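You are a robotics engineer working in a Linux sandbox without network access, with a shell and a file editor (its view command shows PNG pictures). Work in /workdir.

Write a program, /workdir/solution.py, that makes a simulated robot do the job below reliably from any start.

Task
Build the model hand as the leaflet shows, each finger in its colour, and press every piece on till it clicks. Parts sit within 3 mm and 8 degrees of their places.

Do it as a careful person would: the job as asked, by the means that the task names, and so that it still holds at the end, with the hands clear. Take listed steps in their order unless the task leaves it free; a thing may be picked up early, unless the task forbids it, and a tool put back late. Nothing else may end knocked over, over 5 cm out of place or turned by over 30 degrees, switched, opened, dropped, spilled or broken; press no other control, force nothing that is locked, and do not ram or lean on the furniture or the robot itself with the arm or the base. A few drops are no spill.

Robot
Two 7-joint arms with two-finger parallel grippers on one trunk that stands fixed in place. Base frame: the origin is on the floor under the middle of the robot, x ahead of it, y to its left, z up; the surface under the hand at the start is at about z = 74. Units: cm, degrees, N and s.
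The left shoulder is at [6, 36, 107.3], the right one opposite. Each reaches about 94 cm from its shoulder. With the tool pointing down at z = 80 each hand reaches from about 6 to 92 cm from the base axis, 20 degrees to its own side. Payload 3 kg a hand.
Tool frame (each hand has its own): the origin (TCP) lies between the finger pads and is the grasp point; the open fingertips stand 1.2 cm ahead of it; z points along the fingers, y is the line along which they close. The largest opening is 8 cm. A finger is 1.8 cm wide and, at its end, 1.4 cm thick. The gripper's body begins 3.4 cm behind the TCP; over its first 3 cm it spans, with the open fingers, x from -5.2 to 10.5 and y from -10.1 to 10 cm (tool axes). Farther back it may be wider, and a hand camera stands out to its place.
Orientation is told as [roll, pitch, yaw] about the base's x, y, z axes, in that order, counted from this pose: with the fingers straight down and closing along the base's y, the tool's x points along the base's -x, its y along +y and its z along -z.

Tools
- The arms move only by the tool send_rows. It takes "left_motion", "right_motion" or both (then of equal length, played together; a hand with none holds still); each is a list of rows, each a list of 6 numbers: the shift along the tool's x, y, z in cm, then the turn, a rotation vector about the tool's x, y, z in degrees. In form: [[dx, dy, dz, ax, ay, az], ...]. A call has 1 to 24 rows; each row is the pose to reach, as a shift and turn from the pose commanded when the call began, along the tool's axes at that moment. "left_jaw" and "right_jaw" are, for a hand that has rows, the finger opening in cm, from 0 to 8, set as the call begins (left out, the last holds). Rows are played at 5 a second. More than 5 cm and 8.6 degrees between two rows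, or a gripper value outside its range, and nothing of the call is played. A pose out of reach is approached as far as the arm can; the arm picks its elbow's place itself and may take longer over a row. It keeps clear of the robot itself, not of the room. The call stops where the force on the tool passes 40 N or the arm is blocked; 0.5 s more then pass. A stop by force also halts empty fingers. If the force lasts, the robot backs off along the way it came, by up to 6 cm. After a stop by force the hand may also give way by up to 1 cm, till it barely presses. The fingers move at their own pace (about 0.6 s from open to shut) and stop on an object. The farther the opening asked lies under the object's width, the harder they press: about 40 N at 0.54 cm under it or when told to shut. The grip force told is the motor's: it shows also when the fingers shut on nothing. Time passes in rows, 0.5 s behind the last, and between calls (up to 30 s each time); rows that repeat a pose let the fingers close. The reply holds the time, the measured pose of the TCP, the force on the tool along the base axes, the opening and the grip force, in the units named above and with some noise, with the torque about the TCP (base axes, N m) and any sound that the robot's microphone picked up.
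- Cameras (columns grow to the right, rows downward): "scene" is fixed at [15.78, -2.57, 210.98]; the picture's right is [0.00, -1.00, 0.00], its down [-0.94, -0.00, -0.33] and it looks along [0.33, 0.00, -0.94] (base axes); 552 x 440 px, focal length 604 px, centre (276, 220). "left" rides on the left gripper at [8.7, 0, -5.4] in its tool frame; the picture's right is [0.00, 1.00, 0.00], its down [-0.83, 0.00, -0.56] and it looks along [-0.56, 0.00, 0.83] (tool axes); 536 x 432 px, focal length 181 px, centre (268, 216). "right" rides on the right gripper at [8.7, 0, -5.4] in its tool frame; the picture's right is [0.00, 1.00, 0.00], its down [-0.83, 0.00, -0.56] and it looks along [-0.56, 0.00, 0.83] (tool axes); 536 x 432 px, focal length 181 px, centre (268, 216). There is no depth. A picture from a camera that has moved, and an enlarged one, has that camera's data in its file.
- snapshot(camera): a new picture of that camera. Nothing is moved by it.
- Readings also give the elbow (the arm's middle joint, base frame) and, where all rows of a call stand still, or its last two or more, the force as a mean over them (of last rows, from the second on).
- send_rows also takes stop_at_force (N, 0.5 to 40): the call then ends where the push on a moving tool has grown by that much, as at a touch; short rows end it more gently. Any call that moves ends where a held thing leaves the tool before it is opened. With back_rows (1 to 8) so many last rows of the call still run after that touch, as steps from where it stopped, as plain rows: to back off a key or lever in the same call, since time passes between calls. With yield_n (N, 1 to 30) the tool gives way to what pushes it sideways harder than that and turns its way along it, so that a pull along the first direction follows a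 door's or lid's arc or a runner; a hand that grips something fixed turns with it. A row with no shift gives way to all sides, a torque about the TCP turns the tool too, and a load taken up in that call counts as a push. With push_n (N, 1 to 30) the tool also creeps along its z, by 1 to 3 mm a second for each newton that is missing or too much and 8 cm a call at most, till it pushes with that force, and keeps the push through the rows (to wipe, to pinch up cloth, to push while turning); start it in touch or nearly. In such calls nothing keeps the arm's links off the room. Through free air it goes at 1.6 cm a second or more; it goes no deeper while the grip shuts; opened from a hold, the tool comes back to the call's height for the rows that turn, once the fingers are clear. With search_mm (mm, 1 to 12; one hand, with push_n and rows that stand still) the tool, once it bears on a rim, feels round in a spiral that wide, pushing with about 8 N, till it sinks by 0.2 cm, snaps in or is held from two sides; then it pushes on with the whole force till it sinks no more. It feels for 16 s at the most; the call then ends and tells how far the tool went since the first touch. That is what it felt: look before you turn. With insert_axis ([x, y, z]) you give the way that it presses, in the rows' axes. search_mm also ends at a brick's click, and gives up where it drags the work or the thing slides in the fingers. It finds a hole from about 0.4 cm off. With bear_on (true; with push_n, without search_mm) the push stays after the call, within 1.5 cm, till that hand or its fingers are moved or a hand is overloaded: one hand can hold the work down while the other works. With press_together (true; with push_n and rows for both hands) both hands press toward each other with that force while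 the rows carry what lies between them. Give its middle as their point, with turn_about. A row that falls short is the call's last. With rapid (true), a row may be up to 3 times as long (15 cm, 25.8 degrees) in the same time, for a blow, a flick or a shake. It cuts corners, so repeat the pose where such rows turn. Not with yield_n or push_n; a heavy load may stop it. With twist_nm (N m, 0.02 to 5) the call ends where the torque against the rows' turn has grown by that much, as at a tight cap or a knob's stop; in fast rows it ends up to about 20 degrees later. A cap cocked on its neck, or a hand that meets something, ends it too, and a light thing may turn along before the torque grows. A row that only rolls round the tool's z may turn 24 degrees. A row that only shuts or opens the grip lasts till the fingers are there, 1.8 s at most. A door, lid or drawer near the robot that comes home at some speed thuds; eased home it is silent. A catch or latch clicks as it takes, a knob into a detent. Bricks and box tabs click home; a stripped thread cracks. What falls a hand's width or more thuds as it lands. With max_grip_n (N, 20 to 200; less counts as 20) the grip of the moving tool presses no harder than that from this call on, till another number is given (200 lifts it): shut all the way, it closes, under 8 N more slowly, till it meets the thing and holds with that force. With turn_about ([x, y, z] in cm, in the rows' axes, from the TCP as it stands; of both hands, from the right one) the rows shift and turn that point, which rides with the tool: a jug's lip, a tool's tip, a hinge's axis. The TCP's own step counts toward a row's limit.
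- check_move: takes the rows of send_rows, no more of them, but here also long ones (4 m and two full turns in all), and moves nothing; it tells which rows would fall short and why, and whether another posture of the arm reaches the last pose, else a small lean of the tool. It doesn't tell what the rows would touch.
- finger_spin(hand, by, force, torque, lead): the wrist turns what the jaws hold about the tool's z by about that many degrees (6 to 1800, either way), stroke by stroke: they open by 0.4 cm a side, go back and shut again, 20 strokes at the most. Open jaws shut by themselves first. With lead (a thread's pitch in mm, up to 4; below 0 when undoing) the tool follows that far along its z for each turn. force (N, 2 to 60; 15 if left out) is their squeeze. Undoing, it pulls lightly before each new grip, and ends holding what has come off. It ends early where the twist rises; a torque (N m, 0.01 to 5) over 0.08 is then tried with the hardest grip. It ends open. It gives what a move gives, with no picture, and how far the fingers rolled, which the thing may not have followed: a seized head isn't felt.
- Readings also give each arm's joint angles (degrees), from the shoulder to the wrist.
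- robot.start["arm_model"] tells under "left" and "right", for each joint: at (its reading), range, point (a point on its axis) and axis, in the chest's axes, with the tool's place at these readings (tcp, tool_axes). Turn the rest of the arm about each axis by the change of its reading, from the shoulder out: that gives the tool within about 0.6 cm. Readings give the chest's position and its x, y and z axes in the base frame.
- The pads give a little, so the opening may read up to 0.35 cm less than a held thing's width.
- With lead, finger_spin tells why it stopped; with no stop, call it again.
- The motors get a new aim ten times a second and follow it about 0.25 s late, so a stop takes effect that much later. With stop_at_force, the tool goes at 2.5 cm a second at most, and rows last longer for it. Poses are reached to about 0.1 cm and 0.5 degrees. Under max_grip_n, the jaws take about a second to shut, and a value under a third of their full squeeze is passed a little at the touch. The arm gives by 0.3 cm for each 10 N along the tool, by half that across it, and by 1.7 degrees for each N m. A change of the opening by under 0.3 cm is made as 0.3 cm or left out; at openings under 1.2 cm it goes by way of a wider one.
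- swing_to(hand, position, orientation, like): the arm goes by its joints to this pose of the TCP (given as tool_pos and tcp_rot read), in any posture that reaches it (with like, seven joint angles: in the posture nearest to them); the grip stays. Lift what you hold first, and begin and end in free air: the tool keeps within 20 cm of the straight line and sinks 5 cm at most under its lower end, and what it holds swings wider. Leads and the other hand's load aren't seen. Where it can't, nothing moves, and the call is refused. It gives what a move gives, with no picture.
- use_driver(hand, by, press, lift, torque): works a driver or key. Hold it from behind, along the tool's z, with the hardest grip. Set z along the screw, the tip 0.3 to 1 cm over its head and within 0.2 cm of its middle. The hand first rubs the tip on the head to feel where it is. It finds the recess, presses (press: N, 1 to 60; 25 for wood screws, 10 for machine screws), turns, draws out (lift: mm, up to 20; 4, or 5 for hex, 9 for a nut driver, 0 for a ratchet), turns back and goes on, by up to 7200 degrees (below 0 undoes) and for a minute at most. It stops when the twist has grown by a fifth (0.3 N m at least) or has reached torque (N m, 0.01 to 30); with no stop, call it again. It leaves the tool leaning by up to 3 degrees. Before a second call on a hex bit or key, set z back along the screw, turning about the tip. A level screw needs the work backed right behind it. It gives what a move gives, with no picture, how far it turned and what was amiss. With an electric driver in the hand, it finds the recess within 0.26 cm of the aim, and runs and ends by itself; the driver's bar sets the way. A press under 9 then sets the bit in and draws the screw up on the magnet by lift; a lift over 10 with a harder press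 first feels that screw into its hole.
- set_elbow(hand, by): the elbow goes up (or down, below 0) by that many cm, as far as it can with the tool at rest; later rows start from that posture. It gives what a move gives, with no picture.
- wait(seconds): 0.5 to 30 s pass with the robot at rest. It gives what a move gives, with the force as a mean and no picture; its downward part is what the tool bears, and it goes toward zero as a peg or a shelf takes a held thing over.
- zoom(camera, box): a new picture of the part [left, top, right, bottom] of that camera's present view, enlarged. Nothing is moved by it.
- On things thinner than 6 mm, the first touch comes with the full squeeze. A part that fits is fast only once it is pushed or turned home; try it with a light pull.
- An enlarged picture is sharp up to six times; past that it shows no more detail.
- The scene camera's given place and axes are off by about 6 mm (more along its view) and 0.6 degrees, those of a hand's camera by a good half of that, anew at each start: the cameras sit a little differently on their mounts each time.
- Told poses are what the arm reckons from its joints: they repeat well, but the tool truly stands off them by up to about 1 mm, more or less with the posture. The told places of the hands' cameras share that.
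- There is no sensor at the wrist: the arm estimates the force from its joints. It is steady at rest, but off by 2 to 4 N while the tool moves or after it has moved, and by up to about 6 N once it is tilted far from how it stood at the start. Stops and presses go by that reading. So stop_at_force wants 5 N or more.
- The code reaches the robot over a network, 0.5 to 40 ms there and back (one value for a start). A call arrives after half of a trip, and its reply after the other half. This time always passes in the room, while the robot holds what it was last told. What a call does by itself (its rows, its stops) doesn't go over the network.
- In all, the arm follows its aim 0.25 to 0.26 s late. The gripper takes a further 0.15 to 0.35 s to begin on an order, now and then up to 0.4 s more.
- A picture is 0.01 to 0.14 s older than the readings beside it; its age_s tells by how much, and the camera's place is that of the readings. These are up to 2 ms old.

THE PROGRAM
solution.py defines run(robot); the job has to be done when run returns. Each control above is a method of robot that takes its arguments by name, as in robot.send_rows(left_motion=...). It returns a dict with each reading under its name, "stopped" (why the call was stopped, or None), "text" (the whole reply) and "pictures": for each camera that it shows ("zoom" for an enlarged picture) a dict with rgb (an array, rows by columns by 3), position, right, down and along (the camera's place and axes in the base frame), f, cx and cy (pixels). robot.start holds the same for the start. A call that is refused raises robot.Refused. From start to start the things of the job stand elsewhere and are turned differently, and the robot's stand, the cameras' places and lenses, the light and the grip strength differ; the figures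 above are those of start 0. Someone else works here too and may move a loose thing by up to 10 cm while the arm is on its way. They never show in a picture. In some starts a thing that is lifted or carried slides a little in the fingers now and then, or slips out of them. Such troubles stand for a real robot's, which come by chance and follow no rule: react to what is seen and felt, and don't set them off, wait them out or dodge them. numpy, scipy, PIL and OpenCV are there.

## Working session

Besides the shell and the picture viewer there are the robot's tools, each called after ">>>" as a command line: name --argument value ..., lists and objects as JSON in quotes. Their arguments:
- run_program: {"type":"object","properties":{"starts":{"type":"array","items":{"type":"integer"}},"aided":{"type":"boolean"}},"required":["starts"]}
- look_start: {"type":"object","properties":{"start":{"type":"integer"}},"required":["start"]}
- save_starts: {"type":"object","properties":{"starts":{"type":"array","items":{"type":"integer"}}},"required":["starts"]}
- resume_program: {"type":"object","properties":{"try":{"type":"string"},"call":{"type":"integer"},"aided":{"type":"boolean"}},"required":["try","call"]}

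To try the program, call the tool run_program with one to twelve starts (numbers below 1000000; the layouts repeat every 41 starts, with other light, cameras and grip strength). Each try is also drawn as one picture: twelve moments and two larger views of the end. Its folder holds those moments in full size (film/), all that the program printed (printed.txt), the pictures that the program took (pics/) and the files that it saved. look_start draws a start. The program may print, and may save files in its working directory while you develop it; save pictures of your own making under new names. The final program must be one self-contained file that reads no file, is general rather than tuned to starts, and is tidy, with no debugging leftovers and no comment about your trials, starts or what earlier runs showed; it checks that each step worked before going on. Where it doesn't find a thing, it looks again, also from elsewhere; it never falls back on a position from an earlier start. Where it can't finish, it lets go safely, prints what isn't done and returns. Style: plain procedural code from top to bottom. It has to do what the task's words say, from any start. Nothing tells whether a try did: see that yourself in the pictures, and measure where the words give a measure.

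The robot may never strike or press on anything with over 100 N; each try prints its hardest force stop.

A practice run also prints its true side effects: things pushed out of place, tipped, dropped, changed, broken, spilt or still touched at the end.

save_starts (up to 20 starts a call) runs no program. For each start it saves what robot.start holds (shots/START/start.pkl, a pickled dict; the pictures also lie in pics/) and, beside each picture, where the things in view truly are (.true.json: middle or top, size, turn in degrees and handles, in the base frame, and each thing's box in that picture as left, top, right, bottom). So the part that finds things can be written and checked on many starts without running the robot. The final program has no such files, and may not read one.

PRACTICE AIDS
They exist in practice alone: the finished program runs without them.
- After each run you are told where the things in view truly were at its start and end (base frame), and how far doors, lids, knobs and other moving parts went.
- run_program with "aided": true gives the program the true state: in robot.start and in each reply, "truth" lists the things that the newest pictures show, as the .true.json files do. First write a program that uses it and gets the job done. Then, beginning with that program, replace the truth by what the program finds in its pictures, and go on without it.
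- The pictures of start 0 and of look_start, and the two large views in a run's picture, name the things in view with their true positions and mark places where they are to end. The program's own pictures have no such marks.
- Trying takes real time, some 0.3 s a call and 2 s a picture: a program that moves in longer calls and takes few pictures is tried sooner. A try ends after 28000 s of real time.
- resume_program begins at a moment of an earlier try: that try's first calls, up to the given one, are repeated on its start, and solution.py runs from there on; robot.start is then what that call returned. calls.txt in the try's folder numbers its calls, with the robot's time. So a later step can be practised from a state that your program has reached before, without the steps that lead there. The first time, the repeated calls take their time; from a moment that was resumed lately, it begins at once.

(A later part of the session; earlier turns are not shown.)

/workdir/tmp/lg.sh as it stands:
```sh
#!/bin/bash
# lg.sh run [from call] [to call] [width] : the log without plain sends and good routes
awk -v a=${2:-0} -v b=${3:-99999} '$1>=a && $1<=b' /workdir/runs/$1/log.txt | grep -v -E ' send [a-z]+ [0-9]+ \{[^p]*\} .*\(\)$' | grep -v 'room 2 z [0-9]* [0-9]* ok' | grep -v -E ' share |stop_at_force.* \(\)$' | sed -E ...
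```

>>> run_program --starts '[227,242,223,238,228,236]' --aided true

```text
start 227: the program ran to its end; ended at 1103 s after 809 calls; force stops 0; side effects: none; picture: runs/038_start227/film.png
truly, at the start (base frame, cm): wrist stand middle [68.2, -10.8, 77.8], turned -93.0 degrees; printed palm middle [84.9, -22.9, 78.7], turned -5.0 degrees; red knuckle joint middle [57.9, -14.0, 75.0], turned -88.0 degrees; red finger tip middle [76.3, 26.5, 74.9], turned 55.0 degrees; orange knuckle joint middle [57.2, 7.2, 74.9], turned 43.0 degrees; orange finger joint middle [60.7, -31.1, 75.8], turned 30.0 degrees; orange finger tip middle [79.6, 2.6, 74.8], turned 106.0 degrees; yellow knuckle joint middle [71.2, -37.7, 74.9], turned 120.0 degrees; yellow finger joint middle [81.9, -5.7, 74.9], turned -3.0 degrees; yellow finger tip middle [73.8, -24.0, 74.8], turned -33.0 degrees; green knuckle joint middle [58.4, -46.0, 75.0], turned -88.0 degrees; green finger joint middle [63.5, 29.2, 74.9], turned 128.0 degrees; green finger tip middle [79.2, 19.0, 74.8], turned -2.0 degrees; blue knuckle joint middle [79.2, -42.2, 74.9], turned -53.0 degrees; blue finger joint middle [77.5, -18.0, 74.8], turned -121.0 degrees; blue finger tip middle [78.6, 8.5, 74.7], turned 87.0 degrees
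truly, at the end (base frame, cm): wrist stand middle [42.2, -0.1, 77.8], turned 0.0 degrees; printed palm middle [40.5, -0.1, 85.0], turned 0.0 degrees; red knuckle joint middle [35.4, -0.1, 85.8], turned 81.0 degrees; red finger tip middle [35.4, -0.1, 88.3], turned 95.0 degrees; orange knuckle joint middle [38.8, -0.1, 90.8], turned -62.0 degrees; orange finger joint middle [38.9, -0.2, 93.7], turned -110.0 degrees; orange finger tip middle [38.9, -0.2, 95.6], turned 118.0 degrees; yellow knuckle joint middle [41.1, -0.1, 91.3], turned -104.0 degrees; yellow finger joint middle [41.1, -0.1, 94.6], turned 114.0 degrees; yellow finger tip middle [41.1, -0.1, 96.7], turned -105.0 degrees; green knuckle joint middle [43.4, -0.1, 90.8], turned -60.0 degrees; green finger joint middle [43.5, -0.2, 93.9], turned -10.0 degrees; green finger tip middle [43.5, -0.2, 95.8], turned -69.0 degrees; blue knuckle joint middle [45.7, -0.2, 89.8], turned -96.0 degrees; blue finger joint middle [45.7, -0.2, 92.3], turned -98.0 degrees; blue finger tip middle [45.7, -0.2, 93.9], turned -144.0 degrees
yellow middle: it slipped out of the fingers
green middle: it slipped out of the fingers
The model hand is built.

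start 242: the program ran to its end; ended at 1488 s after 972 calls; force stops 0; side effects: none; picture: runs/038_start242/film.png
truly, at the start (base frame, cm): wrist stand middle [51.8, -5.8, 77.8], turned 137.0 degrees; printed palm middle [87.8, -24.6, 78.7], turned -116.0 degrees; red knuckle joint middle [69.5, 3.6, 75.0], turned 79.0 degrees; red finger tip middle [69.5, -6.5, 74.9], turned 34.0 degrees; orange knuckle joint middle [75.7, 16.8, 74.9], turned 108.0 degrees; orange finger joint middle [68.0, -12.4, 74.9], turned -55.0 degrees; orange finger tip middle [59.5, 26.4, 75.7], turned 20.0 degrees; yellow knuckle joint middle [68.1, -38.7, 75.3], turned 74.0 degrees; yellow finger joint middle [79.2, -5.3, 74.9], turned -5.0 degrees; yellow finger tip middle [50.3, -26.6, 74.8], turned -12.0 degrees; green knuckle joint middle [64.8, -20.0, 75.0], turned 68.0 degrees; green finger joint middle [50.9, 24.5, 74.9], turned -59.0 degrees; green finger tip middle [78.3, 2.1, 74.8], turned -120.0 degrees; blue knuckle joint middle [48.7, -32.3, 74.9], turned -143.0 degrees; blue finger joint middle [57.1, -18.4, 74.8], turned 83.0 degrees; blue finger tip middle [71.5, 21.9, 74.7], turned -150.0 degrees
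truly, at the end (base frame, cm): wrist stand middle [48.0, -0.1, 77.8], turned 0.0 degrees; printed palm middle [46.3, -0.1, 85.0], turned 0.0 degrees; red knuckle joint middle [41.2, 0.0, 85.8], turned 98.0 degrees; red finger tip middle [41.2, 0.0, 88.3], turned 87.0 degrees; orange knuckle joint middle [44.5, 0.0, 90.8], turned -55.0 degrees; orange finger joint middle [60.0, -5.4, 75.6], turned 30.0 degrees; orange finger tip middle [59.5, 26.4, 75.7], turned 20.0 degrees; yellow knuckle joint middle [46.9, 0.0, 91.3], turned -106.0 degrees; yellow finger joint middle [79.2, -5.3, 74.9], turned -5.0 degrees; yellow finger tip middle [50.3, -26.6, 74.8], turned -12.0 degrees; green knuckle joint middle [49.2, -0.1, 90.8], turned 53.0 degrees; green finger joint middle [50.9, 24.5, 74.9], turned -59.0 degrees; green finger tip middle [78.3, 2.1, 74.8], turned -120.0 degrees; blue knuckle joint middle [51.5, -0.1, 89.8], turned -87.0 degrees; blue finger joint middle [57.1, -18.4, 74.8], turned 83.0 degrees; blue finger tip middle [71.5, 21.9, 74.7], turned -150.0 degrees
orange middle: it slipped out of the fingers
orange middle: it is not where it was seen
orange middle: it is not where it was seen
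orange middle: it is not where it was seen
orange middle: it is not where it was seen
orange middle: it is not where it was seen
orange middle: it is not where it was seen
Not done: orange middle, yellow middle, green middle, blue middle, orange tip, yellow tip, green tip, blue tip

start 223: the program ran to its end; ended at 1060 s after 742 calls; force stops 0; side effects: none; picture: runs/038_start223/film.png
truly, at the start (base frame, cm): wrist stand middle [56.6, -16.4, 77.8], turned 156.0 degrees; printed palm middle [81.5, -28.3, 79.3], turned -90.0 degrees; red knuckle joint middle [60.1, 22.5, 75.0], turned 34.0 degrees; red finger tip middle [77.7, 20.1, 75.8], turned 24.0 degrees; orange knuckle joint middle [52.9, 25.7, 74.9], turned -171.0 degrees; orange finger joint middle [84.7, -38.1, 74.9], turned 29.0 degrees; orange finger tip middle [76.2, 4.5, 75.0], turned 68.0 degrees; yellow knuckle joint middle [50.8, -35.8, 74.9], turned -104.0 degrees; yellow finger joint middle [83.4, 6.9, 74.9], turned 124.0 degrees; yellow finger tip middle [74.8, -20.2, 74.8], turned 89.0 degrees; green knuckle joint middle [78.3, -12.3, 74.9], turned -59.0 degrees; green finger joint middle [64.1, 29.4, 74.9], turned -94.0 degrees; green finger tip middle [76.0, -4.3, 74.8], turned -159.0 degrees; blue knuckle joint middle [77.5, -38.2, 74.9], turned -27.0 degrees; blue finger joint middle [82.2, -19.1, 74.8], turned 99.0 degrees; blue finger tip middle [59.6, 13.4, 74.7], turned -20.0 degrees
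truly, at the end (base frame, cm): wrist stand middle [48.1, 0.0, 77.8], turned 1.0 degrees; printed palm middle [46.4, 0.0, 85.0], turned 0.0 degrees; red knuckle joint middle [41.3, 0.0, 85.8], turned 91.0 degrees; red finger tip middle [41.3, 0.0, 88.3], turned 54.0 degrees; orange knuckle joint middle [44.6, 0.0, 90.8], turned -62.0 degrees; orange finger joint middle [44.7, 0.0, 93.7], turned 157.0 degrees; orange finger tip middle [44.7, -0.1, 95.6], turned -125.0 degrees; yellow knuckle joint middle [46.9, 0.0, 91.3], turned -91.0 degrees; yellow finger joint middle [47.0, 0.0, 94.6], turned -87.0 degrees; yellow finger tip middle [47.0, 0.0, 96.7], turned -113.0 degrees; green knuckle joint middle [49.2, 0.0, 90.8], turned -82.0 degrees; green finger joint middle [49.3, 0.0, 93.9], turned -90.0 degrees; green finger tip middle [49.3, -0.1, 95.8], turned -119.0 degrees; blue knuckle joint middle [51.6, 0.0, 89.8], turned -86.0 degrees; blue finger joint middle [51.6, 0.0, 92.3], turned -89.0 degrees; blue finger tip middle [51.6, 0.0, 93.9], turned -87.0 degrees
orange middle: it is not where it was seen
The model hand is built.

start 238: the program ran to its end; ended at 1086 s after 809 calls; force stops 0; side effects: none; picture: runs/038_start238/film.png
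truly, at the start (base frame, cm): wrist stand middle [55.5, -8.3, 77.8], turned 3.0 degrees; printed palm middle [79.7, -34.9, 75.2], turned 96.0 degrees; red knuckle joint middle [80.3, 0.9, 75.0], turned 82.0 degrees; red finger tip middle [77.2, 0.4, 74.9], turned 7.0 degrees; orange knuckle joint middle [62.0, 10.1, 74.9], turned 109.0 degrees; orange finger joint middle [72.8, -6.0, 74.9], turned -147.0 degrees; orange finger tip middle [70.9, 25.7, 75.7], turned 172.0 degrees; yellow knuckle joint middle [59.7, -20.6, 75.8], turned 21.0 degrees; yellow finger joint middle [63.8, 13.1, 74.9], turned -108.0 degrees; yellow finger tip middle [50.1, -20.6, 74.8], turned -10.0 degrees; green knuckle joint middle [67.7, -38.3, 74.9], turned -56.0 degrees; green finger joint middle [80.4, 34.5, 74.9], turned -117.0 degrees; green finger tip middle [50.9, 24.5, 74.8], turned -54.0 degrees; blue knuckle joint middle [83.3, -8.6, 74.9], turned 102.0 degrees; blue finger joint middle [55.3, 1.7, 74.8], turned 28.0 degrees; blue finger tip middle [55.5, 34.3, 74.7], turned -50.0 degrees
truly, at the end (base frame, cm): wrist stand middle [39.9, 0.0, 77.8], turned 0.0 degrees; printed palm middle [38.2, 0.0, 85.0], turned 0.0 degrees; red knuckle joint middle [33.1, 0.0, 85.8], turned 106.0 degrees; red finger tip middle [33.1, 0.0, 88.3], turned 35.0 degrees; orange knuckle joint middle [36.5, -0.1, 90.8], turned -56.0 degrees; orange finger joint middle [36.6, -0.1, 93.7], turned 128.0 degrees; orange finger tip middle [36.6, -0.2, 95.6], turned 101.0 degrees; yellow knuckle joint middle [38.8, 0.0, 91.3], turned -101.0 degrees; yellow finger joint middle [38.8, 0.1, 94.6], turned -70.0 degrees; yellow finger tip middle [38.8, 0.1, 96.7], turned -106.0 degrees; green knuckle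 joint middle [41.1, -0.1, 90.8], turned -100.0 degrees; green finger joint middle [41.2, -0.1, 93.9], turned -74.0 degrees; green finger tip middle [41.3, -0.2, 95.8], turned -76.0 degrees; blue knuckle joint middle [43.4, 0.0, 89.8], turned -99.0 degrees; blue finger joint middle [43.5, 0.0, 92.3], turned -98.0 degrees; blue finger tip middle [43.6, -0.1, 93.9], turned -82.0 degrees
red knuckle: it doesn't show on the table
red knuckle: the fingers shut without it
red knuckle: it is not where it was seen
red knuckle: it is not where it was seen
The model hand is built.

start 228: the program ran to its end; ended at 1385 s after 1056 calls; force stops 0; side effects: none; picture: runs/038_start228/film.png
truly, at the start (base frame, cm): wrist stand middle [54.1, -4.6, 77.8], turned 19.0 degrees; printed palm middle [72.6, -14.3, 75.2], turned 163.0 degrees; red knuckle joint middle [69.6, 0.4, 75.0], turned -28.0 degrees; red finger tip middle [55.0, 13.8, 74.9], turned -5.0 degrees; orange knuckle joint middle [71.1, 30.9, 74.9], turned -89.0 degrees; orange finger joint middle [70.0, -31.0, 74.9], turned -95.0 degrees; orange finger tip middle [48.6, 6.8, 74.8], turned 166.0 degrees; yellow knuckle joint middle [88.2, -22.4, 74.9], turned -139.0 degrees; yellow finger joint middle [56.2, 28.8, 74.9], turned -169.0 degrees; yellow finger tip middle [75.7, -40.0, 74.8], turned 42.0 degrees; green knuckle joint middle [56.7, -41.4, 75.2], turned -34.0 degrees; green finger joint middle [77.1, 21.9, 74.9], turned -31.0 degrees; green finger tip middle [49.8, 36.1, 74.8], turned -43.0 degrees; blue knuckle joint middle [52.9, -26.6, 74.9], turned -112.0 degrees; blue finger joint middle [50.0, -18.5, 74.8], turned -174.0 degrees; blue finger tip middle [48.5,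 11.3, 74.7], turned 85.0 degrees
truly, at the end (base frame, cm): wrist stand middle [48.0, -6.1, 77.8], turned -1.0 degrees; printed palm middle [46.3, -6.1, 85.0], turned -1.0 degrees; red knuckle joint middle [41.2, -6.0, 85.8], turned 85.0 degrees; red finger tip middle [41.2, -6.0, 88.3], turned -84.0 degrees; orange knuckle joint middle [44.6, -6.0, 90.8], turned 65.0 degrees; orange finger joint middle [44.7, -6.0, 93.7], turned 57.0 degrees; orange finger tip middle [44.7, -6.0, 95.6], turned -114.0 degrees; yellow knuckle joint middle [46.9, -6.1, 91.3], turned 33.0 degrees; yellow finger joint middle [47.0, -6.1, 94.6], turned -91.0 degrees; yellow finger tip middle [47.0, -6.1, 96.7], turned -88.0 degrees; green knuckle joint middle [49.2, -6.2, 90.8], turned -134.0 degrees; green finger joint middle [49.3, -6.4, 93.9], turned -55.0 degrees; green finger tip middle [49.4, -6.4, 95.9], turned -93.0 degrees; blue knuckle joint middle [51.5, -6.1, 89.8], turned -81.0 degrees; blue finger joint middle [51.6, -6.0, 92.3], turned -166.0 degrees; blue finger tip middle [51.7, -6.0, 93.9], turned 92.0 degrees
palm: it doesn't show in the fingers as it should
palm: it doesn't show in the fingers as it should
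palm: it slipped out of the fingers
orange knuckle: it is not where it was seen
yellow knuckle: it slipped out of the fingers
green middle: it slipped out of the fingers
blue middle: it slipped out of the fingers
blue tip: it is not where it was seen
The model hand is built.

start 236: the program ran to its end; ended at 1953 s after 1170 calls; force stops 0; side effects: none; picture: runs/038_start236/film.png
truly, at the start (base frame, cm): wrist stand middle [38.9, 13.5, 77.8], turned -95.0 degrees; printed palm middle [87.8, -21.2, 75.6], turned 38.0 degrees; red knuckle joint middle [77.4, 25.6, 75.0], turned -109.0 degrees; red finger tip middle [49.8, 11.7, 74.9], turned 33.0 degrees; orange knuckle joint middle [72.4, 5.6, 74.9], turned -86.0 degrees; orange finger joint middle [58.4, -3.7, 74.9], turned 28.0 degrees; orange finger tip middle [73.8, 20.4, 74.8], turned 146.0 degrees; yellow knuckle joint middle [78.5, 0.2, 74.9], turned 177.0 degrees; yellow finger joint middle [79.0, 16.9, 74.9], turned -159.0 degrees; yellow finger tip middle [70.3, -17.3, 74.8], turned 112.0 degrees; green knuckle joint middle [72.6, -5.8, 74.9], turned 96.0 degrees; green finger joint middle [78.0, 4.2, 74.9], turned 110.0 degrees; green finger tip middle [52.3, -1.0, 74.8], turned 72.0 degrees; blue knuckle joint middle [71.4, -31.9, 74.9], turned 66.0 degrees; blue finger joint middle [64.9, -21.6, 75.4], turned -74.0 degrees; blue finger tip middle [62.1, 1.0, 74.7], turned -111.0 degrees
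truly, at the end (base frame, cm): wrist stand middle [38.9, -2.1, 77.8], turned 180.0 degrees; printed palm middle [40.6, -2.1, 85.0], turned 180.0 degrees; red knuckle joint middle [45.7, -2.2, 85.8], turned -84.0 degrees; red finger tip middle [45.7, -2.2, 88.3], turned -85.0 degrees; orange knuckle joint middle [42.4, -2.1, 90.8], turned -76.0 degrees; orange finger joint middle [42.4, -2.2, 93.7], turned -97.0 degrees; orange finger tip middle [42.4, -2.2, 95.6], turned -79.0 degrees; yellow knuckle joint middle [40.1, -2.1, 91.3], turned 133.0 degrees; yellow finger joint middle [40.1, -2.0, 94.6], turned 148.0 degrees; yellow finger tip middle [40.1, -2.0, 96.7], turned -104.0 degrees; green knuckle joint middle [37.8, -2.1, 90.8], turned 63.0 degrees; green finger joint middle [37.8, -2.1, 93.9], turned 108.0 degrees; green finger tip middle [37.8, -2.1, 95.8], turned 114.0 degrees; blue knuckle joint middle [35.5, -2.1, 89.8], turned 63.0 degrees; blue finger joint middle [35.5, -2.1, 92.3], turned 76.0 degrees; blue finger tip middle [35.5, -2.2, 93.9], turned 114.0 degrees
palm: it doesn't click home
palm: the fingers met something on the way down
blue middle: it is not where it was seen
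blue middle: it is not where it was seen
blue middle: it is not where it was seen
The model hand is built.
```

```bash
cd /workdir; cat tmp/sum.sh; bash tmp/sum.sh 038_start242 260 | tail -50; ls runs/038_start242 | tr '\n' ' '
```

```text
#!/bin/bash
# sum.sh run : what was out of the ordinary
f=/workdir/runs/$1/log.txt
bash /workdir/tmp/lg.sh $1 0 9999 ${2:-170} | awk '/TROUBLE|REFUSED|check_move|no swing| drag /{print;next} $4=="lowered"&&($5!=0||$6!=0){print;next} $4=="pressed"&&/False/{print;next} $4=="sight"&&$5<0.4{print;next} $4=="swing"&&$6<1{print;next} $4=="grip"{q=($5=="palm")?$6:$7; if(q<0.6)print; next} $4=="inspected"{q=($5=="palm"||$5=="stand")?$6:$7; if(q<0.6)print;next} $4=="picked"{if(c>330)print p; next} $4=="plan"{p=$0; c=($5=="palm"||$5=="stand")?$6:$7}'
tail -1 $f | cut -c1-40
74 t96 r117 lowered 0 1 [0.02 -0.2 1.41]
76 t99 r120 lowered 0 -1 [0.03 0.14 1.24]
78 t104 r126 lowered 1 0 [-0.07 0.03 0.14]
103 t134 r159 sight 0.33 [-0.07 -0.05 -0.06] [-0. 0.01 -0.01] ((stand [48.02 -0.13 77.74] 0 0 err [0.02 -0.03 -0.06] 0.00 0))
202 t275 r342 sight 0.13 [0.03 -0.07 -0.02] [-0.01 -0.01 0.04] ((stand [48.08 -0.16 77.78] 0 0 err [0.08 -0.06 -0.02] 0.00 0))
339 t457 r565 TROUBLE (orange middle) it slipped out of the fingers
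438 t600 r735 TROUBLE (orange middle) it is not where it was seen
546 t780 r925 TROUBLE (orange middle) it is not where it was seen
645 t932 r1094 TROUBLE (orange middle) it is not where it was seen
760 t1133 r1284 TROUBLE (orange middle) it is not where it was seen
863 t1302 r1509 TROUBLE (orange middle) it is not where it was seen
968 t1479 r1715 TROUBLE (orange middle) it is not where it was seen
972 t1488 r1723 send left 2 {} [ 53.94  
c01.pkl c02.pkl c03.pkl c04.pkl c05.pkl c06.pkl c07.pkl c08.pkl calls.txt film film.png first.pkl k025_survey.pkl k031_inspect.pkl k053_inspect.pkl k066_stand.pkl k070_grip.pkl k070_stand.pkl k090_inspect.pkl k103_stand.pkl k108_grip.pkl k108_stand.pkl k125_inspect.pkl k139_stand.pkl k144_grip.pkl k144_stand.pkl k161_inspect.pkl k189_inspect.pkl k202_stand.pkl k207_grip.pkl k207_stand.pkl k223_inspect.pkl k238_stand.pkl k243_grip.pkl k243_stand.pkl k259_inspect.pkl k272_stand.pkl k276_grip.pkl k276_stand.pkl k292_inspect.pkl k306_stand.pkl k310_grip.pkl k310_stand.pkl k329_inspect.pkl k368_survey.pkl k375_inspect.pkl k384_inspect.pkl k393_inspect.pkl k402_inspect.pkl k411_inspect.pkl k420_inspect.pkl k429_inspect.pkl k438_inspect.pkl k460_survey.pkl k467_inspect.pkl k477_inspect.pkl k487_inspect.pkl k500_inspect.pkl k511_inspect.pkl k523_inspect.pkl k534_inspect.pkl k546_inspect.pkl k570_survey.pkl k577_inspect.pkl k589_inspect.pkl k600_inspect.pkl k609_inspect.pkl k618_inspect.pkl k627_inspect.pkl k636_inspect.pkl k645_inspect.pkl k667_survey.pkl k674_inspect.pkl k688_inspect.pkl k700_inspect.pkl k713_inspect.pkl k725_inspect.pkl k736_inspect.pkl k746_inspect.pkl k760_inspect.pkl k786_survey.pkl k793_inspect.pkl k803_inspect.pkl k813_inspect.pkl k823_inspect.pkl k833_inspect.pkl k843_inspect.pkl k853_inspect.pkl k863_inspect.pkl k886_survey.pkl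 k893_inspect.pkl k902_inspect.pkl k911_inspect.pkl k923_inspect.pkl k933_inspect.pkl k946_inspect.pkl k956_inspect.pkl k968_inspect.pkl log.txt pics printed.txt solution.py t339.pkl t438.pkl t546.pkl t645.pkl t760.pkl t863.pkl t968.pkl 
```

```bash
cd /workdir && cat dev/p3*.py
```

```text
# ---------------------------------------------------------------- finding things

CELL = 0.25
CORNER = np.array([10.0, -75.0])
GRID = CORNER + CELL * np.dstack(np.mgrid[:420, :600])
ON_TABLE = [1.5, 1.5, 0.01, 0.01, 0.01, 10]


def looks(name):
    """The parts of a thing that show its outline, by their colour."""
    if name in PIECES:
        return {name[0]: SHAPES[name]}
    if name == 'palm':
        return {'grey': SHAPES[name]}
    return {'wood': SHAPES[name] if name == 'rack' else SHAPES[name][:1]}


def middle(name, T):
    return apply(T, PALM_MIDDLE if name == 'palm' else (0, 0, PIECES[name][1] / 2 if name in PIECES else 2))


def showing(views, point, size):
    """The sharpest views of a thing of this size at this point; a second from the same place only if the first cuts it off."""
    chosen, whole = [], []
    for view in sorted(views, key=lambda v: np.linalg.norm(point - v['eye']) / v['f']):
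        pixel, depth = project(view, point)
        room = min(*pixel, *(np.array(view['light'].shape[::-1]) - pixel)) * depth / view['f']
        if room > -size / 4 and depth > 3 and all(np.linalg.norm(view['eye'] - eye) > 0.5 for eye in whole):
            chosen.append(view)
            whole += [view['eye']] * int(room > size / 2)
    return chosen[:4]


def colour_map(views, colour, z):
    """From above, at the level z: the middle one of the scores that the views give, 0 where none tells."""
    points = np.dstack([GRID, np.full(GRID.shape[:2], z)])
    maps = []
    for view in views:
        score, known = (sample(image, project(view, points)[0]) for image in colour_scores(view, colour))
        maps.append(np.where(known > 0.9, score, np.inf))
    maps = np.sort(maps, 0)
    told = np.isfinite(maps).sum(0)
    return np.where(told > 0, np.take_along_axis(maps, np.maximum(told[None] - 1, 0) // 2, 0)[0], 0).astype(np.float32)


def best_rectangle(scores, length, width, angles):
    """The pose on the table of the rectangle that has the best scores inside and the worst round it."""
    small = cv2.resize(np.clip(scores, -1, 1), None, fx=0.5, fy=0.5, interpolation=cv2.INTER_AREA)
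    x, y = 2 * CELL * np.mgrid[-50:51, -50:51]
    found = []
    for angle in angles:
        c, s = np.cos(np.radians(angle)), np.sin(np.radians(angle))
        beyond = np.maximum(abs(x * c + y * s) - length / 2, abs(y * c - x * s) - width / 2)
        fits = cv2.filter2D(small, -1, ((beyond < 0) - 0.6 * ((beyond > 0) & (beyond < 1.5))).astype(np.float32))
        i, j = np.unravel_index(np.argmax(fits), fits.shape)
        found.append((fits[i, j], angle, *GRID[2 * i, 2 * j]))
    _, angle, x, y = max(found)
    return shift(x, y, TABLE) @ turn(z=angle)


def footprint(parts, margin=0.0):
    mask = np.zeros(GRID.shape[:2], np.uint8)
    for part in parts:
        cv2.fillConvexPoly(mask, cv2.convexHull(((part[:, 1::-1] - CORNER[::-1]) / CELL * 16).astype(np.int32)), 1, shift=4)
    return cv2.distanceTransform(1 - mask, cv2.DIST_L2, 3) <= margin / CELL


def table_edge(view, start, way):
    """How far from start the table goes along this way: to the first step in brightness or colour."""
    steps = np.arange(0, 30, 0.25)
    points = start + steps[:, None, None] * np.array(way) + np.arange(-7, 7, 0.5)[:, None] * np.cross(way, (0, 0, 1))
    pixels = project(view, points)[0]
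    strip = np.median(np.dstack([sample(view['light'], pixels), 2 * sample(view['chroma'], pixels)]), 1)
    change = np.linalg.norm(strip[4:] - strip[:-4], axis=1) > 0.25
    return steps[np.argmax(change) + 3] if change.any() else steps[-1]


def open_table(edges, leaflet):
    """The cells of the table, without those behind the leaflet."""
    inside = (GRID[..., 0] > edges['near']) & (GRID[..., 1] < edges['left']) & (GRID[..., 1] > edges['right'])
    return inside & ~footprint(placed(leaflet, [box(0.3, 60, -21.5, 21.5, 0, 0)]))


def best_fit(name, guesses, views, spread, reaches):
    """Fits a thing roughly from each guess and finely from the best three; gives (quality, pose)."""
    rough = sorted((fit(T, looks(name), views[:2], spread, reaches) for T in guesses), key=lambda found: -found[0])
    return max((fit(T, looks(name), views, spread) for _, T in rough[:3]), key=lambda found: found[0])


def share_out(fits, least):
    """From fits {(spot, name): (quality, pose)}, the pose for each name such that all go best with a spot of their own."""
    spots, names = (list(dict.fromkeys(key[k] for key in fits)) for k in (0, 1))
    gains = np.array([[max(0, fits[spot, name][0] - least) for name in names] for spot in spots]).reshape(len(spots), len(names))
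    log('share', [fits[spots[i], names[j]][0] for i, j in zip(*linear_sum_assignment(-gains))])  # dbg
    return {names[j]: fits[spots[i], names[j]][1] for i, j in zip(*linear_sum_assignment(-gains)) if gains[i, j] > 0}


def find_leaflet(views):
    """The leaflet's pose: where its rim is white in these views and the ground just outside is not."""
    inside, outside = (np.array([(-out, y, max(0, -out)) for y in range(-20, 21)]
                                + [(0.53 * z, side * (21 + out), z) for side in (-1, 1) for z in range(1, 24)]) for out in (-0.6, 0.6))
    places = np.mgrid[62:100:0.5, -20:24:0.5, TABLE:TABLE + 1].reshape(3, -1, 1).transpose(1, 2, 0)
    found = []
    for yaw in range(-20, 21, 2):
        gain = sum(sign * sample(np.clip(colour_scores(view, 'white')[0], -1, 1), project(view, places + apply(turn(z=yaw), rim))[0], -1)
                   for view in views for sign, rim in ((1, inside), (-1, outside))).sum(1)
        found.append((gain.max(), yaw, *places[gain.argmax(), 0]))
    _, yaw, x, y, z = max(found)
    return shift(x, y, z) @ turn(z=yaw)


def right_way_round(stand, views):
    """The stand's pose or that turned by half a turn, whichever has the lettering at -y."""
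    x, y = np.mgrid[-3.5:3.5:0.1, 2.9:4.4:0.1]
    marks = {-1: [0.0], 1: [0.0]}
    for view in showing(views, stand[:3, 3], 12):
        clear = view['open'] * (1 - cv2.dilate(silhouette(view, placed(stand, STUMP)), np.ones((9, 9))))
        for side in marks:
            pixels = project(view, apply(stand, np.dstack([x, side * y, 0 * x + 2])))[0]
            light, seen = sample(view['light'], pixels), sample(clear, pixels) > 0.9
            if seen.mean() > 0.5:
                marks[side].append(np.median(abs(light[3:] - light[:-3])[seen[3:] & seen[:-3]]))
    log('s', [10 * max(marks[-1]), 10 * max(marks[1])])  # dbg
    return stand if max(marks[-1]) > max(marks[1]) else stand @ turn(z=180)


def find_wooden(views, free):
    """The poses of the boards, the stand and the rack."""
    names = ('long board', 'short board', 'stand', 'rack')
    wood = np.where(free, colour_map(views, 'wood', TABLE + 1.2), -1)
    untried, fits = wood.copy(), {}
    for spot, size in enumerate(names):
        rough = best_rectangle(untried, *np.ptp(SHAPES[size][0], axis=0)[:2], range(0, 180, 5))
        seen = showing(views, rough[:3, 3], 18)
        near = np.where(footprint(placed(rough, SHAPES[size][:1]), 3), untried, -1)
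        for name in names:
            T = best_rectangle(near, *np.ptp(SHAPES[name][0], axis=0)[:2], range(0, 180, 5))
            fits[spot, name] = fit(T, looks(name), seen, ON_TABLE, (1.5, 1.2, 0.8, 0.5, 0.3, 0.2)) if seen else (0, T)
        best = max(names, key=lambda name: fits[spot, name][0])
        untried[footprint(placed(fits[spot, best][1], SHAPES[best][:1]), 0.7)] = -1
    return share_out(fits, 0.25)


def find_palm(views, free, floor):
    """The palm's pose, lying on either face or upright on a grey patch within the free cells, or None."""
    grey = colour_map(views, 'grey', TABLE + 2.5)
    spots, found = [], [(0.4, None)]
    for least in (0, 2, 3.5):
        labels, count = ndimage.label(ndimage.binary_opening((grey > least) & free, np.ones((5, 5))))
        for patch in (GRID[labels == k + 1] for k in range(count)):
            spot = patch.mean(0)
            if 8 < len(patch) * CELL ** 2 < 200 and all(np.linalg.norm(spot - other) > 1.5 for other in spots):
                spots.append(spot)
    for spot in spots:
        seen = showing(views, np.r_[spot, TABLE + 2], 14)
        guesses = [shift(*spot, TABLE + z) @ turn(z=yaw) @ turn(x=tilt) @ shift(*-PALM_MIDDLE)
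                   for z, tilt in ((1.4, 90), (1.4, -90), (4.8, 0)) for yaw in range(0, 360, 30)]
        if seen:
            found.append(best_fit('palm', guesses, seen, [2, 2, 0.7, 8, 8, 25], (2, 1.5, 1, 0.7, 0.5)))
    log('palm', [round(f[0], 2) for f in found[1:]])  # dbg
    pose = max(found, key=lambda f: f[0])[1]
    return None if pose is None else grounded('palm', pose, floor, views)


def heights_at(heights, points):
    i, j = np.moveaxis(np.rint((points[..., :2] - CORNER) / CELL).astype(int), -1, 0)
    return heights[np.clip(i, 0, heights.shape[0] - 1), np.clip(j, 0, heights.shape[1] - 1)]


def piece_spots(views, colour, floor):
    """Where patches of this colour lie on the things whose heights floor gives: (point, heading of the patch)."""
    spots = []
    for view in sorted(views, key=lambda v: (v['eye'][2] - TABLE) / v['f']):
        score, known = colour_scores(view, colour)
        count, labels = cv2.connectedComponents(((score > 0) & (known > 0) & ~view['taken']).astype(np.uint8))
        for k in range(1, count):
            pixels = np.argwhere(labels == k)[:, ::-1]
            levels = TABLE + np.array([0.9, 1.9, 2.9])
            points = np.array([on_level(view, pixels.mean(0), z) for z in levels])
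            area = len(pixels) * (project(view, points[0])[1] / view['f']) ** 2
            if not 1.2 < area < 60 or heights_at(floor, points[0]) > TABLE + 15:
                continue
            votes = [np.mean([np.prod([sample(image, [[project(other, point)[0]]]) for image in colour_scores(other, colour)])
                              for other in showing(views, point, 0) or [view]]) for point in points]
            votes -= 0.2 * abs(levels - 0.9 - heights_at(floor, points))
            point = points[np.argmax(votes)]
            if max(votes) > 0 and all(np.linalg.norm((point - other)[:2]) > 1.3 for other, _ in spots):
                flat = on_level(view, pixels, point[2])[:, :2]
                spots.append((point, heading(np.linalg.eigh(np.cov(flat.T))[1][:, 1])))
    return spots


def fit_piece(name, point, yaw, views):
    """The best pose for this piece about a point: lying either way round, leaning or standing."""
    centre = shift(z=-PIECES[name][1] / 2 - (0.15 if PIECES[name][2] else 0))
    ways = [turn(z=yaw + extra) @ turn(y=90) for extra in (0, 180, 60, 120, 240, 300)] + [np.eye(4)]
    return best_fit(name, [shift(*point) @ way @ centre for way in ways], views, [1, 1, 0.5, 15, 15, 30], (1.0, 0.7, 0.4, 0.2))


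def find_pieces(views, names, floor, near=None):
    """The poses of those of these pieces that show; with near = (point, radius), only there."""
    found = {}
    for colour in dict.fromkeys(name[0] for name in names):
        left = [name for name in names if name[0] == colour]
        for view in views:
            view['taken'] = np.zeros(view['light'].shape, bool)
        for _ in range(2):
            fits = {}
            for spot, (point, yaw) in enumerate(piece_spots(views, colour, floor) if left else []):
                seen = showing(views, point, 5)
                if seen and (near is None or np.linalg.norm((point - near[0])[:2]) < near[1]):
                    fits.update({(spot, name): fit_piece(name, point, yaw, seen) for name in left})
            for name, T in share_out(fits, 0.45).items():
                if all(np.linalg.norm(middle(name, T) - middle(*other)) > 1.3 for other in found.items()):
                    found[name] = grounded(name, T, floor, views)
                    left.remove(name)
                    for view in views:
                        view['taken'] |= ndimage.binary_dilation(silhouette(view, placed(T, SHAPES[name])), iterations=3)
    return found


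def grounded(name, T, floor, views):
    """A part's measured pose, never below the table; where it lies about flat on even ground, it is laid exactly so and fitted again."""
    centre = middle(name, T)
    if name == 'palm':
        half, up, lean, play = 1.2, T[:3, 1] * np.sign(T[2, 1]), 4.5, 0.35
    else:
        half, up, lean, play = 0.97 * PIECES[name][0], unit((0, 0, 1) - T[2, 2] * T[:3, 2] + 1e-9), 10, 0.7
    under = heights_at(floor, apply(T, CLOUDS[name]))
    ground = np.median(under)
    if np.mean(abs(under - ground) < 0.2) > 0.7 and up[2] > np.cos(np.radians(lean)) and abs(centre[2] - half - ground) < play:
        flat = shift(*centre[:2], ground + half) @ turning(up, (0, 0, 1)) @ shift(*-centre) @ T
        return fit(flat, looks(name), showing(views, centre, 5), ON_TABLE)[1]
    return raised(T, max(0, TABLE - lowest(T, SHAPES[name])))


def height_map(things):
    """The height of the highest thing over each cell."""
    heights = np.full(GRID.shape[:2], TABLE, np.float32)
    for name, T in things.items():
        for part in placed(T, SHAPES[name]):
            low, high = ((edge[:2] - CORNER) / CELL for edge in (part.min(0), part.max(0)))
            window = tuple(slice(max(0, int(a)), max(0, int(b) + 2)) for a, b in zip(low, high))
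            faces = ConvexHull(part).equations
            level = GRID[window] @ faces[:, :2].T + faces[:, 3] - 0.1
            up = faces[:, 2] > 0.02
            top = np.min(-level[..., up] / faces[up, 2], -1)
            inside = (level + top[..., None] * faces[:, 2]).max(-1) < 0.02
            heights[window] = np.where(inside, np.maximum(heights[window], top - 0.1), heights[window])
    return heights
```

```bash
cd /workdir && cat dev/p2*.py; cat tmp/sg.py tmp/si.py
```

```text
# ---------------------------------------------------------------- pictures

# Colour sectors about the table's own colour: from, to (degrees) and the least saturation.
HUES = {'red': (-22, 45, 0.45), 'orange': (-69, -22, 0.58), 'yellow': (-110, -69, 0.58),
        'green': (-200, -110, 0.40), 'blue': (80, 160, 0.48)}
BLUR = 1.0
COOL = np.array([-0.45, 0.89], np.float32)


def project(view, points):
    """Pixel places and depths of points."""
    p = (points - view['eye']) @ view['axes'].T
    depth = np.maximum(p[..., 2], 0.5)
    return view['centre'] + view['f'] * p[..., :2] / depth[..., None], depth


def on_level(view, pixels, z):
    """Where the rays through these pixels meet the level z."""
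    pixels = np.asarray(pixels, float)
    rays = np.concatenate([(pixels - view['centre']) / view['f'], np.ones_like(pixels[..., :1])], -1) @ view['axes']
    return view['eye'] + rays * (z - view['eye'][2]) / np.minimum(rays[..., 2:], -0.02)


def sample(image, pixels, outside=0):
    pixels = np.asarray(pixels, np.float32)
    return cv2.remap(image, pixels[..., 0], pixels[..., 1], cv2.INTER_LINEAR, borderValue=outside)


def silhouette(view, parts):
    mask = np.zeros(view['light'].shape, np.uint8)
    for part in parts:
        corners = np.clip(project(view, part)[0], -3e4, 3e4) * 16
        cv2.fillConvexPoly(mask, cv2.convexHull(corners.astype(np.int32)), 1, shift=4)
    return mask


def tool_of(picture):
    """The pose of the tool whose camera took this picture."""
    told = shift(*picture['position'])
    told[:3, :3] = np.c_[picture['right'], picture['down'], picture['along']]
    return told @ np.linalg.inv(MOUNT)


def make_view(picture, gap, camera, hiding=()):
    """A hand camera's picture: its corrected place, its colours against the table's, and what the gripper and these parts leave open."""
    tool = tool_of(picture)
    lens = tool @ camera['mount']
    colour = np.log(cv2.GaussianBlur(picture['rgb'].astype(np.float32), (0, 0), 0.8) + 6)
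    view = {'tool': tool, 'eye': lens[:3, 3], 'axes': lens[:3, :3].T, 'f': picture['f'],
            'centre': np.array([picture['cx'], picture['cy']]) - 0.5, 'light': colour.mean(2),
            'chroma': colour[..., [0, 2]] - colour[..., [1]] - camera['table'], 'scores': {}}
    view['rgb'] = picture['rgb']  # dbg
    gripper = silhouette(view, placed(tool, finger_shape(gap) + GRIPPER_BODY[:1]) + list(hiding))
    view['open'] = (cv2.distanceTransform(1 - gripper, cv2.DIST_L2, 3) > view['f'] / 200).astype(np.float32)
    return view


def hide(views, parts):
    """Marks what these parts cover in the views as telling nothing."""
    for view in views:
        view['open'] = view['open'] * (cv2.distanceTransform(1 - silhouette(view, parts), cv2.DIST_L2, 3) > view['f'] / 40)
        view['scores'] = {}


def against_table(view):
    """Per pixel: its whiteness, and its coolness and brightness over those of the table round it, which sun and shade tint."""
    both = np.dstack([view['chroma'] @ COOL, view['light']])
    few = both[::8, ::8]
    plain = ((np.linalg.norm(view['chroma'], axis=2) < 0.24) & (view['open'] > 0))[::8, ::8]
    usual = np.median(few[plain], 0) if plain.sum() > 50 else np.array([0, np.median(few[..., 1])], np.float32)
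    white = (both - usual) @ np.array([1, 0.25], np.float32)
    plain &= abs(white[::8, ::8]) < 0.1
    half = max(6, int(13 / 8 * view['f'] / max(15, view['eye'][2] - TABLE)))
    ground = np.zeros((9, 11, 2), np.float32)
    for i, j in np.ndindex(9, 11):
        window = np.s_[max(0, 6 * i + 3 - half):6 * i + 3 + half, max(0, 6 * j + 3 - half):6 * j + 3 + half]
        ground[i, j] = np.median(few[window][plain[window]], 0) if plain[window].sum() > 10 else usual
    return white, *np.moveaxis(both - cv2.resize(ground, both.shape[1::-1]), 2, 0)


def colour_scores(view, colour):
    """Per pixel: how much it has this colour (above 0 if it has), and whether it tells anything (0 or 1)."""
    scores = view['scores']
    if colour in HUES and colour not in scores:
        red, blue = view['chroma'][..., 0], view['chroma'][..., 1]
        first, last, least = HUES[colour]
        inside = (np.degrees(np.arctan2(blue, red)) - first) % 360 < last - first
        scores[colour] = np.where(inside, np.clip((np.hypot(red, blue) - least) / 0.2, -1, 1), -1), view['open']
    elif colour == 'any':
        scores.setdefault(colour, (np.dstack([view['light'], 1.5 * view['chroma']]) / np.float32(0.15), view['open']))
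    elif colour not in scores:
        coloured = np.max([colour_scores(view, hue)[0] for hue in HUES], 0) > 0
        white, cool, light = against_table(view)
        grey = (cool - 0.1 * np.clip(light, -1.2, 0.5) - 0.1) / 0.05
        wood = (-cool - 0.12 * np.clip(light, -0.4, 0.6) - 0.15) / 0.08
        white = (white - 0.07) / 0.04
        for key, score, covered in (('grey', grey, coloured), ('white', white, coloured), ('wood', wood, coloured | (grey > 1))):
            scores[key] = np.clip(score, -2, 6 if key == 'grey' else 1), view['open'] * (1 - cv2.dilate(covered.astype(np.uint8), np.ones((5, 5))))
    return scores[colour]


def outline(view, parts, count=160):
    """Points along the silhouette of these parts, with their outward directions in the picture."""
    starts, ends = [], []
    for part in parts:
        hull = part[cv2.convexHull(project(view, part)[0].astype(np.float32), returnPoints=False)[:, 0]]
        starts.append(hull)
        ends.append(np.roll(hull, -1, 0))
    starts, ends = np.vstack(starts), np.vstack(ends)
    runs = project(view, ends)[0] - project(view, starts)[0]
    lengths = np.linalg.norm(runs, axis=1) + 1e-9
    total = np.cumsum(lengths)
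    along = np.arange(0.3, total[-1], max(1.5, total[-1] / count / len(parts) ** 0.5))
    i = np.searchsorted(total, along)
    points = ends[i] + (starts[i] - ends[i]) * ((total[i] - along) / lengths[i])[:, None]
    normals = runs[i][:, ::-1] * (1, -1) / lengths[i][:, None]
    if len(parts) > 1 and len(points):
        free = sample(silhouette(view, parts), [project(view, points)[0] + 2 * normals])[0] == 0
        points, normals = points[free], normals[free]
    return points, normals


def edge_offsets(view, colour, pixels, normals, reach):
    """How far along each normal the colour ends, or for 'any' changes (pixels); how clearly; and whether the place shows."""
    step = max(0.5, reach / 24)
    width = int(round(max(2.5, 0.2 * reach) / step))
    count = int(round(reach / step)) + width
    offsets = step * np.arange(-count, count + 1)
    lines = pixels[:, None] + offsets[:, None] * normals[:, None]
    score, known = (sample(image, lines) for image in colour_scores(view, colour))
    drop = -ndimage.correlate1d(score, np.sign(np.arange(-width, width + 1)) / width, axis=1)
    drop = np.linalg.norm(drop, axis=2) if colour == 'any' else drop
    known = ndimage.minimum_filter1d(known, 2 * width + 1, axis=1) > 0.5
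    peaks = known & (drop >= ndimage.maximum_filter1d(drop, 3, axis=1)) & (abs(offsets) <= reach)
    rows = np.arange(len(pixels))
    best = np.clip(np.argmax(peaks * np.minimum(drop, 4) * np.exp(-(offsets / reach) ** 2), 1), 1, 2 * count - 1)
    before, at, after = (drop[rows, best + k] for k in (-1, 0, 1))
    fine = np.clip((after - before) / np.maximum(2 * (2 * at - before - after), 1e-6), -0.5, 0.5)
    return offsets[best] + step * fine, np.clip(1.5 * at - 0.5, 0, 1) * peaks[rows, best], known[:, count]


def filling(T, shapes, views):
    """How far the shapes are filled with their colour in these views, from -1 to 1."""
    good = shown = 0.0
    for colour, parts in shapes.items():
        for view in views:
            mask = cv2.erode(silhouette(view, placed(T, parts)), np.ones((3, 3))) > 0
            score, known = colour_scores(view, colour)
            good += (np.clip(2 * score[mask], -1, 1) * known[mask]).sum()
            shown += known[mask].sum()
    return good / max(shown, 10.0)


def fit(T, shapes, views, spread, reaches=(0.8, 0.5, 0.3, 0.2, 0.1, 0.1)):
    """Moves the pose T till the outlines of shapes {colour: parts} lie on the edges in the views.

    spread is how far T may be off: cm along and degrees about the base's axes. Each view may
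    also be off sideways a little, the more the farther away, and blur may move all its edges in
    or out. Gives the fit's quality (0 to 1) and the pose.
    """
    middle = np.vstack([part for parts in shapes.values() for part in parts]).mean(0)
    play = [0.03 + 0.008 * max(0, np.linalg.norm(view['eye'] - apply(T, middle)) - 10) for view in views]
    prior = np.r_[spread[:3], np.radians(spread[3:]), np.ravel([(side, side, BLUR) for side in play])] ** -2.0
    gone = np.zeros(len(prior))
    eased = views
    for reach in reaches:
        centre = apply(T, middle)
        normal, pull = np.diag(prior), -prior * gone
        met, shown = 0.0, 1e-9
        for k, view in enumerate(eased):
            for colour, parts in shapes.items():
                points, normals = outline(view, placed(T, parts))
                if len(points) < 4:
                    continue
                pixels, depth = project(view, points)
                pixel = depth.mean() / view['f']
                offsets, sure, known = edge_offsets(view, colour, pixels, normals, max(3.0, reach / pixel))
                errors = (offsets - gone[8 + 3 * k]) * depth / view['f']
                slant = (normals * (pixels - view['centre'])).sum(1) / view['f']
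                push = normals @ view['axes'][:2] - slant[:, None] * view['axes'][2]
                J = np.zeros((len(points), len(prior)))
                J[:, :6] = np.c_[push, np.cross(points - centre, push)]
                J[:, 6 + 3 * k:9 + 3 * k] = np.c_[normals, depth / view['f']]
                weight = sure / (1 + (errors / max(0.4 * reach, pixel)) ** 2) * 40 / max(40, len(points))
                weight /= (0.015 + pixel + 0.1 * reach) ** 2
                normal += J.T @ (J * weight[:, None])
                pull += J.T @ (errors * weight)
                met += np.mean(sure * known * np.exp(-(errors / max(0.5 * reach, 0.05 + pixel)) ** 2)) / pixel
                shown += (0.7 * known.mean() + 0.3) / pixel
        step = np.linalg.solve(normal, pull)
        gone += step
        T = shift(*(centre + step[:3])) @ turn(*np.degrees(step[3:6])) @ shift(*-centre) @ T
        slips = gone[6:].reshape(-1, 3)[:, :2]
        eased = [dict(view, eye=view['eye'] - slip @ view['axes'][:2]) for view, slip in zip(views, slips)]
    return met / shown * (1 if 'any' in shapes else np.clip(0.4 + filling(T, shapes, eased), 0, 1)), T


def true_mount(view):
    """Where the camera sits on the gripper, from its view of the open pads; None if they don't show clearly."""
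    pads = {'pad': [PAD, PAD * (1, -1, 1)]}
    light = view['light']
    dark = np.percentile(light[silhouette(view, placed(view['tool'], pads['pad'])) > 0], 20)
    score = np.clip(((dark + np.median(light)) / 2 + 0.1 - light) / 0.2, -1, 1).astype(np.float32)
    view['scores']['pad'] = score, np.ones_like(score)
    quality, seen = fit(view['tool'], pads, [view], [1, 1, 1, 0.4, 0.4, 0.4], (1.0, 0.8, 0.5, 0.3, 0.2, 0.1, 0.1))
    return np.linalg.inv(seen) @ view['tool'] @ MOUNT if quality > 0.4 else None
exec(open('/workdir/dev/lib.py').read())
run=sys.argv[1]; ims=[]
for k in sys.argv[2:]:
    for kind in ('stand','grip'):
        f=f'/workdir/runs/{run}/k{int(k):03d}_{kind}.pkl'
        if not os.path.exists(f): continue
        (v,),r,tr=kept(f); v['rgb']=(v['rgb']*(0.6+0.4*v['open'][...,None])).astype(np.uint8)
        if kind=='grip': n,g0,g1=r; ims.append(over(v,(placed(g0,SHAPES[n]),(0,255,0)),(placed(g1,SHAPES[n]),(255,0,255))))
        else: s0,s1,sh=r; ims.append(over(v,*[(placed(s1,ps),(255,0,255)) for ps in sh.values()]))
mont(ims,min(3,len(ims)))
exec(open('/workdir/dev/lib.py').read())
ims=[]
for k in sys.argv[2:]:
    views,(n,th),tr=kept(f'{sys.argv[1]}/k{int(k):03d}_inspect.pkl')
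    if n in PIECES:
        T0=true_piece(tr[n]) if n in tr else th[n]
        q,T=fit_piece(n,middle(n,th[n]),heading(th[n][:3,2]),views)
    else:
        T0=th[n]; q,T=fit(T0,looks(n),views,[1,1,.5,6,6,6],(1.0, 0.7, 0.5, 0.3, 0.2, 0.1, 0.1))
    print(n,q,middle(n,T),middle(n,T0),T[:3,2],T0[:3,2],[v['eye'] for v in views])
    for v in views:
        ims.append(over(v,(placed(T0,SHAPES[n]),(0,255,0)),(placed(T,SHAPES[n]),(255,0,255))))
    v=views[0]; s=colour_scores(v,list(looks(n))[0])[0]; ims.append(cv2.cvtColor(np.clip(127+127*s,0,255).astype(np.uint8),cv2.COLOR_GRAY2BGR))
mont(ims,3)
```

```bash
cd /workdir && bash tmp/lg.sh 038_start242 329 440 250 | grep -v -E ' (route|swing|swung|share) ' | cut -c1-250 | head -50; python tmp/si.py 038_start242 375 384
```

```text
329 t443 r548 inspected (orange middle) 1.00 [0.13 4.64] ((om [67.84 -12.44 74.87] -55 90 err [-0.16 -0.04 -0.03] -55.00 89))
329 t443 r549 plan (orange middle) 66.59 (right (-145 -35) 3.20)
335 t450 r555 picked (orange middle) 0.07 1.63 1.80
336 t451 r556 seat (orange middle) 129.48 (174 55)
339 t457 r565 send right 24 {} [61.2 -8.66 95.26] off [3.34 40.91] 0.00 [32 16 -8 119 25 38 56] (heard: thud stopped in row 17 (right hand): the held thing left the tool
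339 t457 r565 TROUBLE (orange middle) it slipped out of the fingers
339 t457 r565 send:1081 < follow:1089 < travel:1212 < line_up:1597 < press_on:1646 < add_part:1692 < do_step:1715
368 t485 r615 surveyed {near:21.50 left:50.75 right:-62.50} ((leaflet [82.5 5.5 77.8] 0 0) (long board [60.18 22.28 77.8 ] 90 0) (short board [61.78 -31.1 77.8 ] 86 0) (rack [76.51 -25.17 77.8 ] 90 0) (ot [59.61 26.23 75.71] 20 90 err [0.11 -0.17 0.0
368 t485 r616 plan (orange middle) 10.93 (right (-79 -45) 3.22)
375 t505 r634 inspected (orange middle) 1.00 [32.57 113.04] ((om [59.75 25.86 75.71] 20 90 err [-0.25 31.26 0.11] 30.00 0))
375 t505 r636 plan (orange middle) 289.20 (left (-85 -35) 3.59)
384 t519 r652 neighbour long board 0.50 (0.08 0.03)
384 t519 r652 inspected (orange middle) 1.00 [32.78 92.75] ((om [59.91 -5.35 76.13] 167 2 err [-0.09 0.05 0.53] 30.00 0))
384 t519 r653 plan (orange middle) 8.66 (right (-73 -45) 3.20)
393 t532 r665 inspected (orange middle) 1.00 [32.79 93.34] ((om [59.62 25.86 75.7 ] 20 90 err [-0.38 31.26 0.1 ] 30.00 0))
393 t532 r667 plan (orange middle) 289.03 (left (-85 -35) 3.60)
402 t546 r680 neighbour long board 0.47 (0.01 0.05)
402 t546 r680 inspected (orange middle) 1.00 [32.76 107.09] ((om [59.91 -5.33 76.19] 175 1 err [-0.09 0.07 0.59] 30.00 0))
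402 t546 r682 plan (orange middle) 9.42 (right (-80 -45) 3.20)
411 t560 r694 inspected (orange middle) 1.00 [32.78 107.06] ((om [59.62 25.88 75.7 ] 20 90 err [-0.38 31.28 0.1 ] 30.00 0))
411 t560 r696 plan (orange middle) 288.37 (left (-85 -35) 3.60)
420 t574 r708 neighbour long board 0.46 (0.00 0.04)
420 t574 r708 inspected (orange middle) 1.00 [32.79 107.52] ((om [59.92 -5.34 76.19] 170 1 err [-0.08 0.06 0.59] 30.00 0))
420 t574 r710 plan (orange middle) 8.18 (right (-70 -45) 3.19)
429 t586 r721 inspected (orange middle) 1.00 [32.78 108.1 ] ((om [59.62 25.88 75.7 ] 20 90 err [-0.38 31.28 0.1 ] 30.00 0))
429 t586 r722 plan (orange middle) 288.49 (left (-85 -35) 3.58)
438 t600 r735 neighbour long board 0.46 (0.00 0.07)
438 t600 r735 inspected (orange middle) 1.00 [32.79 108.44] ((om [59.91 -5.35 76.17] 180 1 err [-0.09 0.05 0.57] 30.00 0))
438 t600 r735 TROUBLE (orange middle) it is not where it was seen
438 t600 r735 fetch:1506 < add_part:1689 < do_step:1715
('orange', 'middle') 0.8849053721099752 [59.91 -5.49 74.53] [60.  -5.4 75.2] [0.   0.04 1.  ] [0. 0. 1.] [array([63.02, -2.54, 94.76]), array([58.11, -3.51, 91.75])]
('orange', 'middle') 0.5984082578061413 [59.41 26.16 74.92] [60.  -5.4 75.2] [ 0.23 -0.31  0.92] [0. 0. 1.] [array([63.29, 30.94, 94.3 ]), array([58.39, 30.44, 91.35])]
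```

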